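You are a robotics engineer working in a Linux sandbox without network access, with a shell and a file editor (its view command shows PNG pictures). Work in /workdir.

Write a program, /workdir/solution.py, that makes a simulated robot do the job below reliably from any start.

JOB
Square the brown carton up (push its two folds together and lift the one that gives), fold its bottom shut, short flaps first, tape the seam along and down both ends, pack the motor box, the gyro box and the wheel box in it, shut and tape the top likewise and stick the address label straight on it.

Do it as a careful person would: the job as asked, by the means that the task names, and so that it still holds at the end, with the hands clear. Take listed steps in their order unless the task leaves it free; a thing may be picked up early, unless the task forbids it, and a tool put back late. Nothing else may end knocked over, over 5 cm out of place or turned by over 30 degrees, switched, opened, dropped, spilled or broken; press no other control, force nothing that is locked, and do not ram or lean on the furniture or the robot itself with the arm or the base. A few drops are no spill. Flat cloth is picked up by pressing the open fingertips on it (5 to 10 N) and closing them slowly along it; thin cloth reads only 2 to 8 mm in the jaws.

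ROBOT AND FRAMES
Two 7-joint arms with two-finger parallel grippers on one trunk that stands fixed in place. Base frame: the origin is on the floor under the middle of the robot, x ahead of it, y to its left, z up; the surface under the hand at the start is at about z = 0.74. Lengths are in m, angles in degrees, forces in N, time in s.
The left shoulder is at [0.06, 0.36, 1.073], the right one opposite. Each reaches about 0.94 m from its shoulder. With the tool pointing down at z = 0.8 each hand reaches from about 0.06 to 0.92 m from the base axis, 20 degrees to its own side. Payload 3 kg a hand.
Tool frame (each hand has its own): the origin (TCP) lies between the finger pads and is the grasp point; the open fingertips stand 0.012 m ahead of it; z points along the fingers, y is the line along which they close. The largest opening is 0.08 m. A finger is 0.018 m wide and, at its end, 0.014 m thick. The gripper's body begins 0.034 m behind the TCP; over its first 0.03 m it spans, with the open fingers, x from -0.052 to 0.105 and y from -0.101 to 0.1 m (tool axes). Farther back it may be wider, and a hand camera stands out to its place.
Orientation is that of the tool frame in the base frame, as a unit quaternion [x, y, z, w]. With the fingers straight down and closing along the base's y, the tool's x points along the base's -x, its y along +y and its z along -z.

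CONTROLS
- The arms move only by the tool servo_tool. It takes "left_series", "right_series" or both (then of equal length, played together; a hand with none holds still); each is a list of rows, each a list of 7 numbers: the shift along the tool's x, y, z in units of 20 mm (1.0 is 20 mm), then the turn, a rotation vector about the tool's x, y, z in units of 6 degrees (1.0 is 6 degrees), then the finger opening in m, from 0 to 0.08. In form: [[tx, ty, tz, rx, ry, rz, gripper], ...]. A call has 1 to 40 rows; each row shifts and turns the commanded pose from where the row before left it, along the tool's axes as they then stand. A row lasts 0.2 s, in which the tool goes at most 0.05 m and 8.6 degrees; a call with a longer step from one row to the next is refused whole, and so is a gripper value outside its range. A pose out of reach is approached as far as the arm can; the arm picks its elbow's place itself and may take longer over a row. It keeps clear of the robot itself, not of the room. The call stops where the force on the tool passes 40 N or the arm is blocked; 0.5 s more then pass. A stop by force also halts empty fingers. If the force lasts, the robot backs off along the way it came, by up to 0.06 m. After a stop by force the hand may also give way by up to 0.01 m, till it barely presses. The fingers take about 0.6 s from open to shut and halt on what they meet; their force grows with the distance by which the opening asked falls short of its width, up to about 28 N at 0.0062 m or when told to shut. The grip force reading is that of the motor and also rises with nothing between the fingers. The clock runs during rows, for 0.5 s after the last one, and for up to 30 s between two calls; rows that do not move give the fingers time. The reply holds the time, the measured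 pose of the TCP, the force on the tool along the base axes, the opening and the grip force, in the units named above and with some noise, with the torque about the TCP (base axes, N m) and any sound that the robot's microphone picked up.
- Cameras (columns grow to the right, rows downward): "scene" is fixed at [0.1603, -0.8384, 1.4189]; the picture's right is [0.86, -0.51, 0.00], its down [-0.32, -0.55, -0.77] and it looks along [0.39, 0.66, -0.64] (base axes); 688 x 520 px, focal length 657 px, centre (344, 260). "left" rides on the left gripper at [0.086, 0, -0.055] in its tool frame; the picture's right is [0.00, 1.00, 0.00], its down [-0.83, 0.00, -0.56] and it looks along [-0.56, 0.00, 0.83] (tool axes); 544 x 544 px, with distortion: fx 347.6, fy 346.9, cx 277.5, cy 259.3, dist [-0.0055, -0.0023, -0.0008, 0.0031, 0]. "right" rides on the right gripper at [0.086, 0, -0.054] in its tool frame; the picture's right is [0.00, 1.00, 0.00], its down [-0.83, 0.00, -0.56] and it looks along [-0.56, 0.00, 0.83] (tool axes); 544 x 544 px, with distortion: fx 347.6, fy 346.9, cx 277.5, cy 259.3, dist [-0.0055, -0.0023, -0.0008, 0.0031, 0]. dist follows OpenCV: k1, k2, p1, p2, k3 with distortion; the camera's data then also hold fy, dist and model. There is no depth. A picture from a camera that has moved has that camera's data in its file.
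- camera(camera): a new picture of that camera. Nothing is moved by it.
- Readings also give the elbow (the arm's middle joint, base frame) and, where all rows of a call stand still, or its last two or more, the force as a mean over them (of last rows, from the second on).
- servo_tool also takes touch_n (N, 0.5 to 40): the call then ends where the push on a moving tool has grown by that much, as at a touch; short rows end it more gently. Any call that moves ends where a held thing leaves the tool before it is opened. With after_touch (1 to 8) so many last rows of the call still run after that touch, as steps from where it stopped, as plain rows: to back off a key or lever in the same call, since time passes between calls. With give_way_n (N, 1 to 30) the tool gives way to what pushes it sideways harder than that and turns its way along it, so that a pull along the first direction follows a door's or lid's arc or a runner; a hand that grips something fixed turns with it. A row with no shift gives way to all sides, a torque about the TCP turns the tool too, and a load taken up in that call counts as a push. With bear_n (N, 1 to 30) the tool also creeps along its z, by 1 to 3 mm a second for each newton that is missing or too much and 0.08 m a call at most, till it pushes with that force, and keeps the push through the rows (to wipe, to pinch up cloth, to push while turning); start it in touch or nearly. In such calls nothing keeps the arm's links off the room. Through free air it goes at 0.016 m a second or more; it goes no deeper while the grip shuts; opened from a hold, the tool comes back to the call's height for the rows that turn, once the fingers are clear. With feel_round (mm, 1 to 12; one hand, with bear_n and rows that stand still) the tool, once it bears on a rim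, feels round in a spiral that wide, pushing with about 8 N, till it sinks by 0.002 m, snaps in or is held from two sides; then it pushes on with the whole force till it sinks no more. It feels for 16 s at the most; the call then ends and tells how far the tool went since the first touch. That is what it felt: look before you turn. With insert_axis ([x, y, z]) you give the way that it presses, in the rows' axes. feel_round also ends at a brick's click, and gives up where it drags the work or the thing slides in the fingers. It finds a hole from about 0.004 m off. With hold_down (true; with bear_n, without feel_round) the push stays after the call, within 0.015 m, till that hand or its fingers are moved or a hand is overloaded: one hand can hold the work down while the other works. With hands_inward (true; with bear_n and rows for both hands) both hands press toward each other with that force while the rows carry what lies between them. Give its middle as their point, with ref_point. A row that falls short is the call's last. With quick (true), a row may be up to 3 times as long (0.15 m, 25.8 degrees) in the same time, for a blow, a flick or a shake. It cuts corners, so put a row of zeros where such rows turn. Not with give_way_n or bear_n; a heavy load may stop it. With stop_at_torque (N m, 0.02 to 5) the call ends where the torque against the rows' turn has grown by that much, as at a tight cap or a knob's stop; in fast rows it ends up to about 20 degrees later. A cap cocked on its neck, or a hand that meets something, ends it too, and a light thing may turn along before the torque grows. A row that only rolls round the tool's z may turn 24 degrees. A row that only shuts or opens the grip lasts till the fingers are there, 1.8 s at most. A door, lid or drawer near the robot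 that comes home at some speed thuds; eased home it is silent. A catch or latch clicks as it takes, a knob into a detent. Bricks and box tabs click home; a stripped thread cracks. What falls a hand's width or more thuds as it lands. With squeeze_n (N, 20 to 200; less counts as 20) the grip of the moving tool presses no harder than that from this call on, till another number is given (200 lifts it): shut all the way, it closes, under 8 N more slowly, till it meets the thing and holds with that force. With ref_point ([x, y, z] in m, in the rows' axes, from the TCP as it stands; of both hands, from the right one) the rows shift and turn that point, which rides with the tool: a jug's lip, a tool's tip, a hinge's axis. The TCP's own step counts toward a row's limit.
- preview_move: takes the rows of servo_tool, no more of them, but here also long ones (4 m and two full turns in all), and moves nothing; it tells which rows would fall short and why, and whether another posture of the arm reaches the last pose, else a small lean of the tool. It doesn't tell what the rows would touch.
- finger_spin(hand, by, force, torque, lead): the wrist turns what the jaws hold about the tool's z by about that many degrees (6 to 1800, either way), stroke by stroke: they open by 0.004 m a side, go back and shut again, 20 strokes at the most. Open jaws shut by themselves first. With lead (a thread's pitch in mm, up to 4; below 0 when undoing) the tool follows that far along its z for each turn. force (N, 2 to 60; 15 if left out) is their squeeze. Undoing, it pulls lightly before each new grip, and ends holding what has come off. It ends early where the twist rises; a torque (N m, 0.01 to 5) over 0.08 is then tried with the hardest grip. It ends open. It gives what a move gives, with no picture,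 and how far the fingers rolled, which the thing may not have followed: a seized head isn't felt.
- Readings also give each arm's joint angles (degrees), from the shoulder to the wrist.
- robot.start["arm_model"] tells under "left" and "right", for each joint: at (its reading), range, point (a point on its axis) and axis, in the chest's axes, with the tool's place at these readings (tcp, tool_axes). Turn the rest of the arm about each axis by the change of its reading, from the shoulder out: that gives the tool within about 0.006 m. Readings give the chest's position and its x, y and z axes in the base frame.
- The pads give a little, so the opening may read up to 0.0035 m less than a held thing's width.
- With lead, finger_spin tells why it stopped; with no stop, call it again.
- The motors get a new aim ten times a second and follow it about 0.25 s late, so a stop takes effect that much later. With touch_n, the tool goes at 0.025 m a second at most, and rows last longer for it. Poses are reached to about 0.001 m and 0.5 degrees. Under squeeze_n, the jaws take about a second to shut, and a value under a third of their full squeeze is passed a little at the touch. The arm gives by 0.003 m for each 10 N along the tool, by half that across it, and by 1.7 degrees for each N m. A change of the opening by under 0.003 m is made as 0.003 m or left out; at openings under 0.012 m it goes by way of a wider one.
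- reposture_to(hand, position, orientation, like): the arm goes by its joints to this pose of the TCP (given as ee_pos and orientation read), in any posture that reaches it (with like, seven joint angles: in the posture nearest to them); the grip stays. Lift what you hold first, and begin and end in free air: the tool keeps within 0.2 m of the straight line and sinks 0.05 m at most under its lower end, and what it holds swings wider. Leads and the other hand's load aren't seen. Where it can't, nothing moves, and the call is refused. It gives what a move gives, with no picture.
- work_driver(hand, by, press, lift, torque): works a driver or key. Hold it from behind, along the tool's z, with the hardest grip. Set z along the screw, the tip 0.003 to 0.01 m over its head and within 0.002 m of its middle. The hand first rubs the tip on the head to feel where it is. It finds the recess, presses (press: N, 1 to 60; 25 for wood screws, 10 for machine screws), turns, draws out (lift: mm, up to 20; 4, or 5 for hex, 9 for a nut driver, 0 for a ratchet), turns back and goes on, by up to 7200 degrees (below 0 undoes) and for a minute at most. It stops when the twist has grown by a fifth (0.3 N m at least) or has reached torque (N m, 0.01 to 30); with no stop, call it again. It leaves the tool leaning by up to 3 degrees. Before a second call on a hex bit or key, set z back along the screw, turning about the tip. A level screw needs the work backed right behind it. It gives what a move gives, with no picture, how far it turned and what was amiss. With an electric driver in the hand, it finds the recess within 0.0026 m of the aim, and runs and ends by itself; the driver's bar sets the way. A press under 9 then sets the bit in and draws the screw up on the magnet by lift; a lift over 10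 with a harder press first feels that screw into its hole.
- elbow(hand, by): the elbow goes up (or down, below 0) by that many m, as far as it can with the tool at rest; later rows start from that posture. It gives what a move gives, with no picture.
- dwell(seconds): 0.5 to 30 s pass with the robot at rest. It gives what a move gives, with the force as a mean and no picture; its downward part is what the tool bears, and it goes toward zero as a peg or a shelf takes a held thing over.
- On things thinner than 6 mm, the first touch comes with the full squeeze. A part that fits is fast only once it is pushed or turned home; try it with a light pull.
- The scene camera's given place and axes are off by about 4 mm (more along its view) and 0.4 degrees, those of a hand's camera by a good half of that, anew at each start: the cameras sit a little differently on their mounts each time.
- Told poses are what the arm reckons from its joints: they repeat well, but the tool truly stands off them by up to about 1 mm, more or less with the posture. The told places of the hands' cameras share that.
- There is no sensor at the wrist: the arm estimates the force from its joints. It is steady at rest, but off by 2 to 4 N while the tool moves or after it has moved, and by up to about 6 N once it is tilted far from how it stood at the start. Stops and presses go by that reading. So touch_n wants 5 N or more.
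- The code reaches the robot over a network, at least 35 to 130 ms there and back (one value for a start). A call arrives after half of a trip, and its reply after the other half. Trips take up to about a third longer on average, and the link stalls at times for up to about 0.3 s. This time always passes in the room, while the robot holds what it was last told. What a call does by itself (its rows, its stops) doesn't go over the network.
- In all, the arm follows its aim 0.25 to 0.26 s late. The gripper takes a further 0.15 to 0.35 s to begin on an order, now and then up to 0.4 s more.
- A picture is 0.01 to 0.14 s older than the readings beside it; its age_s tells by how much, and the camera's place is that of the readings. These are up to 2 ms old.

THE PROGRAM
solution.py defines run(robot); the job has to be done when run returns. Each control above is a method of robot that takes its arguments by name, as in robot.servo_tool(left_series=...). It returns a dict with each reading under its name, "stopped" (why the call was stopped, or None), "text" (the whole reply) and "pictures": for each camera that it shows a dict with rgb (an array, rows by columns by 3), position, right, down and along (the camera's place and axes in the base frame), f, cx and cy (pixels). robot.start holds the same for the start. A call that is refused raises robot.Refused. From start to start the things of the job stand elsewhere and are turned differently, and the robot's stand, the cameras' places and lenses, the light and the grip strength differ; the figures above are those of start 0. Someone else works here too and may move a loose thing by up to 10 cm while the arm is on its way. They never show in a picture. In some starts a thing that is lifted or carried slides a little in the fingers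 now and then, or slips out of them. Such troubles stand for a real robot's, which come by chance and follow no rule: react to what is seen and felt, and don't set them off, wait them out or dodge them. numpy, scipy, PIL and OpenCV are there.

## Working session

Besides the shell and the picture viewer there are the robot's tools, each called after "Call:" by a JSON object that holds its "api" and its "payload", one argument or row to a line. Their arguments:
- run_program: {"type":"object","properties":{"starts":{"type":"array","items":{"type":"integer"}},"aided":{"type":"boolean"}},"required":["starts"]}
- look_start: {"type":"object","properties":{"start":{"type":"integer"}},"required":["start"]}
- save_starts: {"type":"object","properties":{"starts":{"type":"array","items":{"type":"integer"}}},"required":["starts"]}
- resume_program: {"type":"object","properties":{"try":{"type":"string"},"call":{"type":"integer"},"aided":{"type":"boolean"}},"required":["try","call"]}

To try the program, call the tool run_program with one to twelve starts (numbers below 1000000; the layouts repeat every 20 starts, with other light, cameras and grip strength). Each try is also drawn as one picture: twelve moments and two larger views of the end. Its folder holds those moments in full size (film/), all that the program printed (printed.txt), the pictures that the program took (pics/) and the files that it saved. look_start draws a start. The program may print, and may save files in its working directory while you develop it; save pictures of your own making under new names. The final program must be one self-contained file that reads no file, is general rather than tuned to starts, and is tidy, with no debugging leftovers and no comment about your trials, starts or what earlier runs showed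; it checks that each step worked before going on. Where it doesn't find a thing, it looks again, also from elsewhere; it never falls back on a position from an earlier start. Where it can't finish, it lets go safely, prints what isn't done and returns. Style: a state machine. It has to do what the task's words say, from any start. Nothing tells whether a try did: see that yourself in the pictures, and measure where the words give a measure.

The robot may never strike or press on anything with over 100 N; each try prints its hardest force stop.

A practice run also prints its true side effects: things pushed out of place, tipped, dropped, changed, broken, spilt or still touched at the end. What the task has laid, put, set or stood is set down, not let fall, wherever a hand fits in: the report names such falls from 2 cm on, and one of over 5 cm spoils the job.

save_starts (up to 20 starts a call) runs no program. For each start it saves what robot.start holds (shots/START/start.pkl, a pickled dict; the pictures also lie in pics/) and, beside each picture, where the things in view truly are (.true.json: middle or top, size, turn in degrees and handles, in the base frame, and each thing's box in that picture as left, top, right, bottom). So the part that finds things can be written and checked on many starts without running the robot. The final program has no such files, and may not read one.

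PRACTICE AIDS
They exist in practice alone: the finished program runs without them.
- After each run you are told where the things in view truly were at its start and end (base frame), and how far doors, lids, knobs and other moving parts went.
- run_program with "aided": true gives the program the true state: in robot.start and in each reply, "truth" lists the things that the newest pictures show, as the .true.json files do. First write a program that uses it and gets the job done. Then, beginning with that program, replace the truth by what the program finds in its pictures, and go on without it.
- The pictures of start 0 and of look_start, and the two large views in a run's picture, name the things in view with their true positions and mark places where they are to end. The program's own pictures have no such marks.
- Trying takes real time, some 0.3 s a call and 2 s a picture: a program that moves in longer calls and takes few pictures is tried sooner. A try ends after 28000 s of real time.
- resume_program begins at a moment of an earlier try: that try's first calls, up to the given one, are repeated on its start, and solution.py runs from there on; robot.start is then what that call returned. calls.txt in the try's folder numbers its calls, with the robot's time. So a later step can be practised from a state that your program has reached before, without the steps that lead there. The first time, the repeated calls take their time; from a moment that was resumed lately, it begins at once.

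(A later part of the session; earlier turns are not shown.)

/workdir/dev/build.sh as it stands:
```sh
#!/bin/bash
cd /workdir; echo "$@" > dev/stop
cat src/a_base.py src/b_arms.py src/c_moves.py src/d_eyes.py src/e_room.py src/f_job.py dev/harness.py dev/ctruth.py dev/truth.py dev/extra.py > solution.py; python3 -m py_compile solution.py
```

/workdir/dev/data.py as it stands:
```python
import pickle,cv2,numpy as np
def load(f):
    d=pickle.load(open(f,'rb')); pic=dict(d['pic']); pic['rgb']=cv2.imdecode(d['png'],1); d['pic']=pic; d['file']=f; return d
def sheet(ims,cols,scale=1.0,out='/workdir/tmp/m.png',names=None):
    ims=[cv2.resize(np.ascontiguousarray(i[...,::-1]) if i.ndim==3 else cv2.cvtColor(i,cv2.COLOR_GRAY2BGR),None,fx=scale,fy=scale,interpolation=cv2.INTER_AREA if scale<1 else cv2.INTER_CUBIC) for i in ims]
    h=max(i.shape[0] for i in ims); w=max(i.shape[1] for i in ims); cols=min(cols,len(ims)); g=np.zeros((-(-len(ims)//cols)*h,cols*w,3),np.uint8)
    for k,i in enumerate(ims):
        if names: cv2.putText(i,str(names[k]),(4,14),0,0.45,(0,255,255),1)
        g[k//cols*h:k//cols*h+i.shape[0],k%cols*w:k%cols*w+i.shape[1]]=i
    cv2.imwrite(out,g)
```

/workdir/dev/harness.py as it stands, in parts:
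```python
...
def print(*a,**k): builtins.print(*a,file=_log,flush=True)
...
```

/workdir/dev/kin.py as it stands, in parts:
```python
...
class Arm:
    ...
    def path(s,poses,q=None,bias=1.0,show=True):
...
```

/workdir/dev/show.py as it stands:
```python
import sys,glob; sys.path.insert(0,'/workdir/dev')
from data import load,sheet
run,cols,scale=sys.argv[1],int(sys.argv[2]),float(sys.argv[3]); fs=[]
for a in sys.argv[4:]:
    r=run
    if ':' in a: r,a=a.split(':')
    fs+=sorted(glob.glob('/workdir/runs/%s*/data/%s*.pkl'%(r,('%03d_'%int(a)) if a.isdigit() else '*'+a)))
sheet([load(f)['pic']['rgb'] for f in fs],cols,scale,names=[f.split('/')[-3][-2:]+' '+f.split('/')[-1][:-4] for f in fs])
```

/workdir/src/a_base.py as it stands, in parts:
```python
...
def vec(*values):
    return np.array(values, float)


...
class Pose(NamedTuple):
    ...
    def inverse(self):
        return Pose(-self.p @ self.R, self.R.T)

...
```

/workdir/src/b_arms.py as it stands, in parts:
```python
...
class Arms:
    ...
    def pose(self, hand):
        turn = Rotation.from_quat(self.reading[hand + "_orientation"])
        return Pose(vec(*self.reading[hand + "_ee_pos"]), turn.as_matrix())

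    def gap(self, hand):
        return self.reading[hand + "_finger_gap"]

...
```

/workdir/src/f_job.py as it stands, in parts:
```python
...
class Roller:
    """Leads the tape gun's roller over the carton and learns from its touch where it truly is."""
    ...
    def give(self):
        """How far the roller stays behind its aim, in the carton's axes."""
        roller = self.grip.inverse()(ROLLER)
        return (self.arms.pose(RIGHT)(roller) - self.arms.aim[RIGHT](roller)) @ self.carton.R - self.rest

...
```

```bash
cd /workdir; cut -c1-150 runs/079_start51/log.txt; grep -h 'carton at' runs/078_start51/log.txt | sed -n '8,14p'
```

```text
resumed /workdir/runs/078_start51/ck_175_tape.pkl
   held: F [-1.5, 0.6, -5.2] T [-0.09, 0.02, -0.12] grip 29.8 gun x [0.9996 0.0291 0.    ]
   roller 181 [124. -11.  15.] give [ 0.5 -1.2 -1.4] off 0.0 0.0 [ 1.  2. -2.] 0.0218
   roller 182 [104.  -5.  15.] give [ 4.8  1.4 -0.9] off 0.0 0.0 [ 7.  1. -3.] 0.0223
   roller 183 [104.  -4.  15.] give [ 5.3  0.9 -1.6] off -2.7 0.0 [ 7.  2. -2.] 0.0225
   roller 184 [104.  -2.  15.] give [ 5.3  0.5 -1.6] off -4.8 0.0 [ 6.  1. -4.] 0.0227
   roller 185 [104.  -1.  15.] give [ 5.8  0.5 -1.3] off -6.9 0.0 [ 6.  1. -4.] 0.023
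   roller 186 [104.   1.  15.] give [ 5.4  0.6 -1.5] off -8.5 0.0 [ 6.  2. -4.] 0.0231
   roller 187 [104.   2.  15.] give [ 6.1  0.4 -1.7] off -10.5 0.0 [ 7.  2. -4.] 0.0232
   SOUND 188 ['rip']
   roller 188 [104.  16.  15.] give [ 5.3  0.  -1.9] off -10.5 0.0 [ 8.  1. -5.] 0.0232
   SOUND 189 ['rip, rip']
   roller 189 [104.  60.  15.] give [-1.5  1.4  0.8] off -10.5 0.0 [ 1.  1. -3.] 0.0218
   roller 190 [100.  60.  15.] give [-1.   1.5  0.5] off -10.5 0.0 [ 2.  1. -3.] 0.0218
   roller 191 [96. 60. 15.] give [-0.4  1.5  0.5] off -10.5 0.0 [ 1.  2. -3.] 0.0218
   roller 192 [92. 60. 15.] give [-0.7  1.3  0.7] off -10.5 0.0 [ 2.  2. -4.] 0.0218
   roller 193 [88. 60. 15.] give [-1.   1.4  0. ] off -10.5 0.0 [ 2.  2. -3.] 0.0218
   SOUND 194 ['rip']
   roller 194 [86. 53. 15.] give [-4.3  2.4  5.4] off -10.5 0.0 [3. 0. 7.] 0.0218
   SOUND 195 ['rip']
   roller 195 [24. 53. 15.] give [-4.2  2.1  5. ] off -10.5 0.0 [4. 2. 8.] 0.022
   SOUND 199 ['rip, rip, rip']
   roller 199 [-87.  52. -46.] give [0.6 1.1 3.7] off -10.5 0.0 [-1.  1.  7.] 0.0223
   roller 200 [-105.   34.  -55.] give [-1.   0.7  0.4] off -10.5 0.0 [ 2.  0. -2.] 0.026
   roller 201 [-105.   33.  -55.] give [-1.   1.4  0.4] off -5.4 0.0 [-0.  0. -2.] 0.0244
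   roller 202 [-105.   32.  -55.] give [-0.9  0.8  0.1] off -0.2 0.0 [ 0.  1. -2.] 0.0244
   roller 203 [-105.   30.  -55.] give [-0.6  1.3  0.1] off 5.0 0.0 [ 1.  1. -1.] 0.0244
   roller 204 [-105.   28.  -55.] give [-0.3  1.3  0.3] off 10.5 0.0 [ 1.  1. -2.] 0.0244
   roller 205 [-105.   27.  -55.] give [-0.8  1.3  0.6] off 16.5 0.0 [ 0.  0. -2.] 0.0244
   SOUND 206 ['rip']
   roller 206 [-105.   25.  -55.] give [-5.3  2.2 -3. ] off 21.8 0.0 [-3.  1. -2.] 0.0244
   roller skew 3 shift 21.8 slid 0.0 gap 24.4
   SOUND 207 ['snap']
   roller 207 [-95. 126.   0.] give [0.7 1.6 0.2] off 21.8 0.0 [-0.  1. -2.] 0.0218
tape: the roller did not find the carton
  211 t=402  l[0.477 -0.134 0.914] F[-2 2 17] g79.9 j4=124| r[0.565 -0.344 1.172] F[2 2 -2] g21.8 j4=107|  bbf=90.2 fbf=90.4 lbf=94.3 lw=87.1 rbf=91 |
      l [  5  30  42 124 -19   7 -18] elbow [0.27 0.29 1.31]
      r [-45  16  26 107  64 116  54] elbow [ 0.2  -0.45  1.36]
== put_gun_back call 212 t=403
end 212 403.0 not done: ['tape the bottom', 'pack the motor box', 'pack the gyro box', 'pack the wheel box', 'fold the top shut', 'tape the top', 'sti
   113 carton at 0.502 -0.208 81 flaps -2 -4 -2 -2 (0 -0 0 0) err   1.6  -0.5  -1.1 sh 90.4 q0.85
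   126 carton at 0.504 -0.188 19 flaps -2 -8 -2 -2 (0 -0 0 0) err  -1.1   0.6   1.1 sh 85.4 q0.93
   143 carton at 0.502 -0.189 15 flaps 60 60 -2 -2 (96 96 -1 -1) err  -0.3   1.3   1.7 sh 87.1 q0.94
   157 carton at 0.502 -0.188 16 flaps 56 72 48 52 (94 89 51 51) err  -0.2   1.1   1.5 sh 87.1 q0.91
   164 carton at 0.499 -0.184 15 flaps 90 90 90 90 (94 91 90 90) err  -2.6   5.6  -1.0 sh 87.1 q0.93
   208 carton at 0.505 -0.186 16 flaps 90 90 80 80 (94 91 53 53) err  -0.1   1.0   0.8 sh 87.1 q0.94
   232 carton at 0.504 -0.186 16 flaps 90 90 56 60 (94 91 53 53) err  -0.5   1.1   1.1 sh 87.1 q0.94
```

```bash
cd /workdir; cat > dev/extra.py <<'E'
_go0=_go
def go(self,*sts):
    for st in sts:
        _go0(self,st); A=self.arms; A.robot.keep=False; T=[t for t in A.robot.camera(camera='right').get('truth',[]) if t['name']=='red tape gun']; A.robot.keep=True; e=''
        if T:
            g=T[0]; H=A.pose(RIGHT); a,b=H.inverse()(g['centre']),H.inverse()(g['handles'][0]); d=a-b
            sw=math.degrees(math.atan2(d[1],-d[0])-math.atan2(0.0173,0.0943)); tip=math.degrees(math.atan2(d[2],-d[0]))
            e='swivel %.1f tip %.1f slid %.1f'%(sw,tip,1e3*((a+b)/2)[0]+5)
        print('   roller',A.robot.n,np.round(vec(*self.station)*[1e3,1e3,1]),'give',np.round(1e3*self.give(),1),'off %.1f %.1f'%(1e3*self.shift,1e3*self.slid),np.round(vec(*A.reading['right_ft_force'])@self.carton.R),A.gap(RIGHT),e,A.heard[-12:]); 
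        if self.station[0]<-0.08: A.robot.camera(camera='scene')
Roller.go=go
E
dev/build.sh put_gun_back
```

```text
(no output)
```

Call:
{"api": "resume_program", "payload": {
  "try": "078_start51",
  "call": 175,
  "aided": true
}}

```text
start 51: the program ran to its end; ended at 407 s after 83 calls; force stops 0; side effects: parcel front bottom is still touched; parcel gun is still touched; picture: runs/080_start51/film.png
truly, at the start (base frame, m): brown carton middle [0.424, -0.122, 0.742], turned -90.0 degrees; motor box middle [0.583, -0.055, 0.758], turned -111.0 degrees; brown carton inside top [0.385, -0.122, 0.811], turned -90.0 degrees; gyro box middle [0.323, 0.13, 0.753], turned 126.0 degrees; wheel box middle [0.467, 0.164, 0.755], turned 139.0 degrees; address label middle [0.547, 0.08, 0.815], turned -90.0 degrees; brown carton back top flap middle [0.503, -0.257, 0.75], turned to 0.0 degrees (shut 90.0, open 0.0); carton leaflet middle [0.818, -0.21, 0.873], turned -90.0 degrees; red tape gun middle [0.453, -0.476, 0.769], turned 2.0 degrees; brown carton back wall middle [0.424, -0.257, 0.75], turned to 178.0 degrees (shut 90.0, open 0.0); label feeder middle [0.585, 0.08, 0.777], turned -90.0 degrees; brown carton front top flap middle [0.503, -0.122, 0.742], turned to 0.0 degrees (shut 90.0, open 0.0); brown carton left top flap middle [0.499, -0.095, 0.748], turned to 0.0 degrees (shut 90.0, open 0.0); brown carton back bottom flap middle [0.345, -0.257, 0.75], turned to 0.0 degrees (shut 90.0, open 0.0); brown carton left wall middle [0.424, -0.095, 0.748], turned to 2.0 degrees (shut 90.0, open 0.0); yellow video plug middle [0.747, 0.452, 0.746], turned -90.0 degrees
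truly, at the end (base frame, m): brown carton middle [0.487, -0.121, 0.853], turned -164.0 degrees; motor box middle [0.653, -0.084, 0.758], turned -126.0 degrees; gyro box middle [0.323, 0.13, 0.753], turned 126.0 degrees; wheel box middle [0.467, 0.164, 0.755], turned 139.0 degrees; address label middle [0.547, 0.08, 0.815], turned -90.0 degrees; brown carton front bottom flap middle [0.497, -0.154, 0.897], turned to 90.4 degrees (shut 90.0, open 0.0); red tape gun middle [0.586, -0.336, 1.118], turned 105.0 degrees; brown carton right bottom flap middle [0.444, -0.207, 0.893], turned to 90.8 degrees (shut 90.0, open 0.0); brown carton left bottom flap middle [0.563, -0.169, 0.891], turned to 94.3 degrees (shut 90.0, open 0.0); brown carton back bottom flap middle [0.51, -0.222, 0.897], turned to 90.2 degrees (shut 90.0, open 0.0); brown carton right wall middle [0.41, -0.215, 0.853], turned to 87.1 degrees (shut 90.0, open 0.0); brown carton left wall middle [0.596, -0.162, 0.853], turned to 87.1 degrees (shut 90.0, open 0.0); brown carton front top flap middle [0.487, -0.121, 0.774], turned to -0.2 degrees (shut 90.0, open 0.0); brown carton back wall middle [0.519, -0.256, 0.853], turned to 92.9 degrees (shut 90.0, open 0.0); brown carton right top flap middle [0.41, -0.215, 0.778], turned to -0.0 degrees (shut 90.0, open 0.0); brown carton left top flap middle [0.596, -0.162, 0.778], turned to 0.0 degrees (shut 90.0, open 0.0)
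truly, parts that move: brown carton back top flap turns from 90 (shut) to 0 (open) degrees: 0 at the start, 0 to 0 on the way, 0 at the end; brown carton back wall turns from 90 (shut) to 0 (open) degrees: 178 at the start, 92.9 to 178 on the way, 92.9 at the end; brown carton front top flap turns from 90 (shut) to 0 (open) degrees: 0 at the start, -0.4 to 0.9 on the way, -0.2 at the end; brown carton left top flap turns from 90 (shut) to 0 (open) degrees: 0 at the start, 0 to 0 on the way, 0 at the end; brown carton back bottom flap turns from 90 (shut) to 0 (open) degrees: 0 at the start, 0 to 90.4 on the way, 90.2 at the end; brown carton left wall turns from 90 (shut) to 0 (open) degrees: 2 at the start, 2 to 87.1 on the way, 87.1 at the end; brown carton right bottom flap turns from 90 (shut) to 0 (open) degrees: 91 at the start, 90.8 to 91 on the way, 90.8 at the end; brown carton right wall turns from 90 (shut) to 0 (open) degrees: 87.1 at the start, 87.1 to 87.1 on the way, 87.1 at the end
```

```bash
cd /workdir; grep -v SOUND runs/080_start51/log.txt | cut -c1-150 | head -32; ls runs/080_start51/data | grep scene | tr '\n' ' '; cat tmp/crop.py
```

```text
resumed /workdir/runs/078_start51/ck_175_tape.pkl
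   roller 181 [124. -11.  15.] give [-0.6 -0.6 -0.9] off 0.0 0.0 [ 2.  1. -2.] 0.0218 swivel 0.1 tip 0.2 slid 1.6 
   roller 183 [104.  -5.  15.] give [ 6.5 -0.5 -1.5] off 0.0 0.0 [ 7.  1. -2.] 0.0223 swivel 1.8 tip 0.5 slid 1.2 
   roller 185 [104.  16.  15.] give [ 6.2 -1.  -1.9] off 0.0 0.0 [ 6.  1. -4.] 0.0223 swivel 1.3 tip 0.9 slid 1.6 rip
   roller 187 [104.  44.  15.] give [ 5.7 -1.  -2.4] off 0.0 0.0 [ 5.  1. -4.] 0.0223 swivel 1.3 tip 0.8 slid 1.3 riprip
   roller 189 [104.  60.  15.] give [1.2 0.2 0.1] off 0.0 0.0 [ 2.  1. -3.] 0.0218 swivel 0.2 tip 0.7 slid 0.7 riprip
   roller 191 [100.  60.  15.] give [ 0.8 -0.1  0.2] off 0.0 0.0 [ 1.  2. -3.] 0.0218 swivel 0.2 tip 0.7 slid 0.7 riprip
   roller 193 [96. 60. 15.] give [ 0.2  0.  -0.5] off 0.0 0.0 [ 2.  0. -4.] 0.0218 swivel 0.2 tip 0.8 slid 1.0 riprip
   roller 195 [92. 60. 15.] give [ 0.5  0.3 -0.2] off 0.0 0.0 [ 3.  1. -4.] 0.0218 swivel 0.3 tip 0.7 slid 1.2 riprip
   roller 197 [88. 60. 15.] give [ 0.3 -0.2  0.2] off 0.0 0.0 [ 2.  1. -2.] 0.0218 swivel 0.3 tip 0.9 slid 0.7 riprip
   roller 199 [86. 53. 15.] give [-1.6  0.3  4.1] off 0.0 0.0 [3. 1. 6.] 0.0218 swivel 0.3 tip 0.3 slid 0.6 ripriprip
   roller 201 [24. 53. 15.] give [-2.5  0.2  3.7] off 0.0 0.0 [4. 2. 5.] 0.0218 swivel -0.2 tip 0.4 slid 1.1 priprip, rip
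   roller 206 [-30.  54. -10.] give [1.4 1.3 3.4] off 0.0 0.0 [ 3.  1. 10.] 0.0218 swivel 0.3 tip -0.1 slid 1.3  riprip, rip
   roller 208 [-74.  52. -38.] give [4.5 1.3 4.7] off 0.0 0.0 [4. 1. 7.] 0.022 swivel 0.9 tip 0.1 slid 1.8 prip, riprip
   roller 210 [-87.  52. -46.] give [4.4 1.2 4.2] off 0.0 0.0 [4. 1. 6.] 0.0221 swivel 0.7 tip 0.8 slid 2.2 p, ripriprip
   roller 213 [-96.  52. -50.] give [-1.   1.   1.4] off 0.0 0.0 [-1.  2.  1.] 0.0217 swivel -0.9 tip 0.8 slid 1.2 p, ripriprip
   roller 216 [-106.   56.  -55.] give [-0.7 -0.1 -2.8] off 0.0 0.0 [10.  1. -3.] 0.0225 swivel -1.6 tip 0.4 slid 1.8 p, ripriprip
   roller 219 [-112.   48.  -55.] give [-1.9 -1.1 -3.3] off 0.0 0.0 [9. 1. 1.] 0.0245 swivel -7.9 tip 2.1 slid -0.3 p, ripriprip
   roller 222 [-110.   40.  -55.] give [-1.3 -0.7 -2.8] off 0.0 0.0 [5. 1. 1.] 0.0246 swivel -8.4 tip 2.2 slid -1.1 p, ripriprip
   roller 225 [-105.   34.  -55.] give [-0.2 -0.6 -1.3] off 0.0 0.0 [-0.  1. -2.] 0.0246 swivel -8.1 tip 2.6 slid -0.4 p, ripriprip
   roller 228 [-105.   33.  -55.] give [ 1.  -0.4 -0.7] off 6.0 0.0 [ 1.  1. -2.] 0.0245 swivel -7.9 tip 2.5 slid 0.0 p, ripriprip
   roller 231 [-105.   32.  -55.] give [0.5 0.7 0.1] off 12.1 0.0 [ 1.  1. -2.] 0.0245 swivel -8.0 tip 2.4 slid -0.8 p, ripriprip
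   roller 234 [-105.   30.  -55.] give [ 0.7  0.7 -0.3] off 18.2 0.0 [-1.  1. -2.] 0.0245 swivel -7.9 tip 2.5 slid -0.8 p, ripriprip
   roller 237 [-105.   28.  -55.] give [-3.7  0.6 -4. ] off 24.3 0.0 [-4.  2. -3.] 0.0245 swivel -8.0 tip 2.5 slid -0.4 ripripriprip
   roller 240 [-105.   27.  -55.] give [-4.3  1.  -3.8] off 26.4 0.0 [-5.  2. -2.] 0.0246 swivel -8.4 tip 2.4 slid -0.9 ripripriprip
   roller 243 [-105.   25.  -55.] give [-4.8  1.4 -3.6] off 27.9 0.0 [-5.  2. -1.] 0.0249 swivel -9.1 tip 2.5 slid -1.3 ripripriprip
   roller skew 3 shift 27.9 slid 0.0 gap 24.9
   roller 246 [-132.   25.  -55.] give [ 1.1 -0.2  0.2] off 27.9 0.0 [ 1.  2. -2.] 0.0245 swivel -7.9 tip 2.9 slid -1.5 ripripriprip
   roller 249 [-132.   96.  -33.] give [ 1.2  0.  -0.1] off 27.9 0.0 [ 1.  2. -3.] 0.0224 swivel -1.9 tip 3.0 slid -1.8 ripripriprip
   roller 252 [-95. 126.   0.] give [ 1.8  1.  -0.3] off 27.9 0.0 [ 1.  1. -3.] 0.0218 swivel -0.1 tip 2.0 slid -2.4 ipripripsnap
tape: the roller did not find the carton
  257 t=406  l[0.477 -0.134 0.914] F[-1 4 18] g79.9 j4=124| r[0.571 -0.343 1.173] F[0 3 -2] g21.8 j4=106|  bbf=90.2 fbf=90.4 lbf=94.3 lw=87.1 rbf=90.8
211_tape_scene.pkl 214_tape_scene.pkl 217_tape_scene.pkl 220_tape_scene.pkl 223_tape_scene.pkl 226_tape_scene.pkl 229_tape_scene.pkl 232_tape_scene.pkl 235_tape_scene.pkl 238_tape_scene.pkl 241_tape_scene.pkl 244_tape_scene.pkl 247_tape_scene.pkl 250_tape_scene.pkl 253_tape_scene.pkl import sys,glob; sys.path.insert(0,'/workdir/dev')
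from data import load,sheet
import numpy as np
run,cols,scale,x0,y0,x1,y1=sys.argv[1],int(sys.argv[2]),float(sys.argv[3]),*map(int,sys.argv[4:8]); fs=[]
for a in sys.argv[8:]: fs+=sorted(glob.glob('/workdir/runs/%s*/data/%s*.pkl'%(run,('%03d_'%int(a)) if a.isdigit() else '*'+a)))
sheet([np.ascontiguousarray(load(f)['pic']['rgb'][::-1,::-1][y0:y1,x0:x1]) for f in fs],cols,scale,names=[f.split('/')[-1][:3] for f in fs])
```

```bash
cd /workdir; python3 dev/show.py 080_start51 2 1.0 214 220
```

```text
(no output)
```

View /workdir/tmp/m.png

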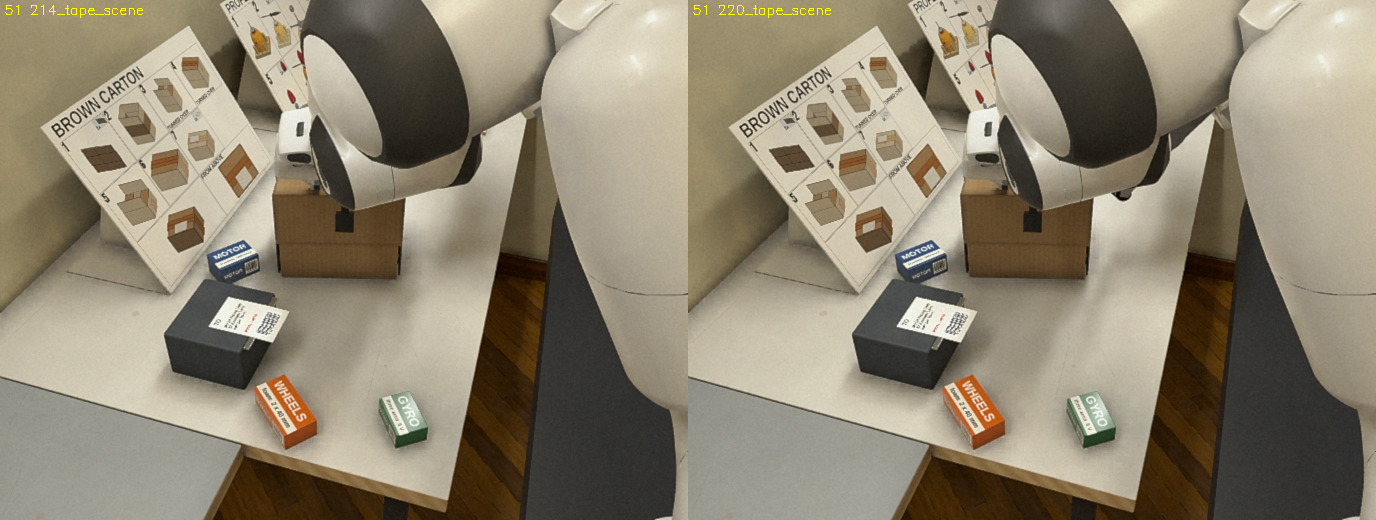

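```bash
cd /workdir; ls runs/080_start51/pics | grep right.png | tr '\n' ' '; python3 - <<'E'
import sys,glob; sys.path.insert(0,'dev')
from data import sheet
import cv2,json
fs=sorted(glob.glob('runs/080_start51/pics/*right.png'))
sel=[fs[i] for i in (13,15,16,17)]
sheet([cv2.imread(f)[...,::-1].copy() for f in sel],4,0.7,names=[f[-13:] for f in sel])
for f in sel: print(json.load(open(f[:-3]+'json'))['position'])
E
```

```text
214_right.png 216_right.png 218_right.png 220_right.png 223_right.png 225_right.png 227_right.png 229_right.png 231_right.png 233_right.png 235_right.png 237_right.png 242_right.png 245_right.png 247_right.png 250_right.png 253_right.png 256_right.png 259_right.png 262_right.png 265_right.png 268_right.png 271_right.png 274_right.png 277_right.png 280_right.png 283_right.png 286_right.png 289_right.png 294_right.png [0.3012, -0.2993, 1.1476]
[0.2347, -0.32, 1.1114]
[0.2133, -0.327, 1.0982]
[0.2081, -0.3298, 1.0918]
```

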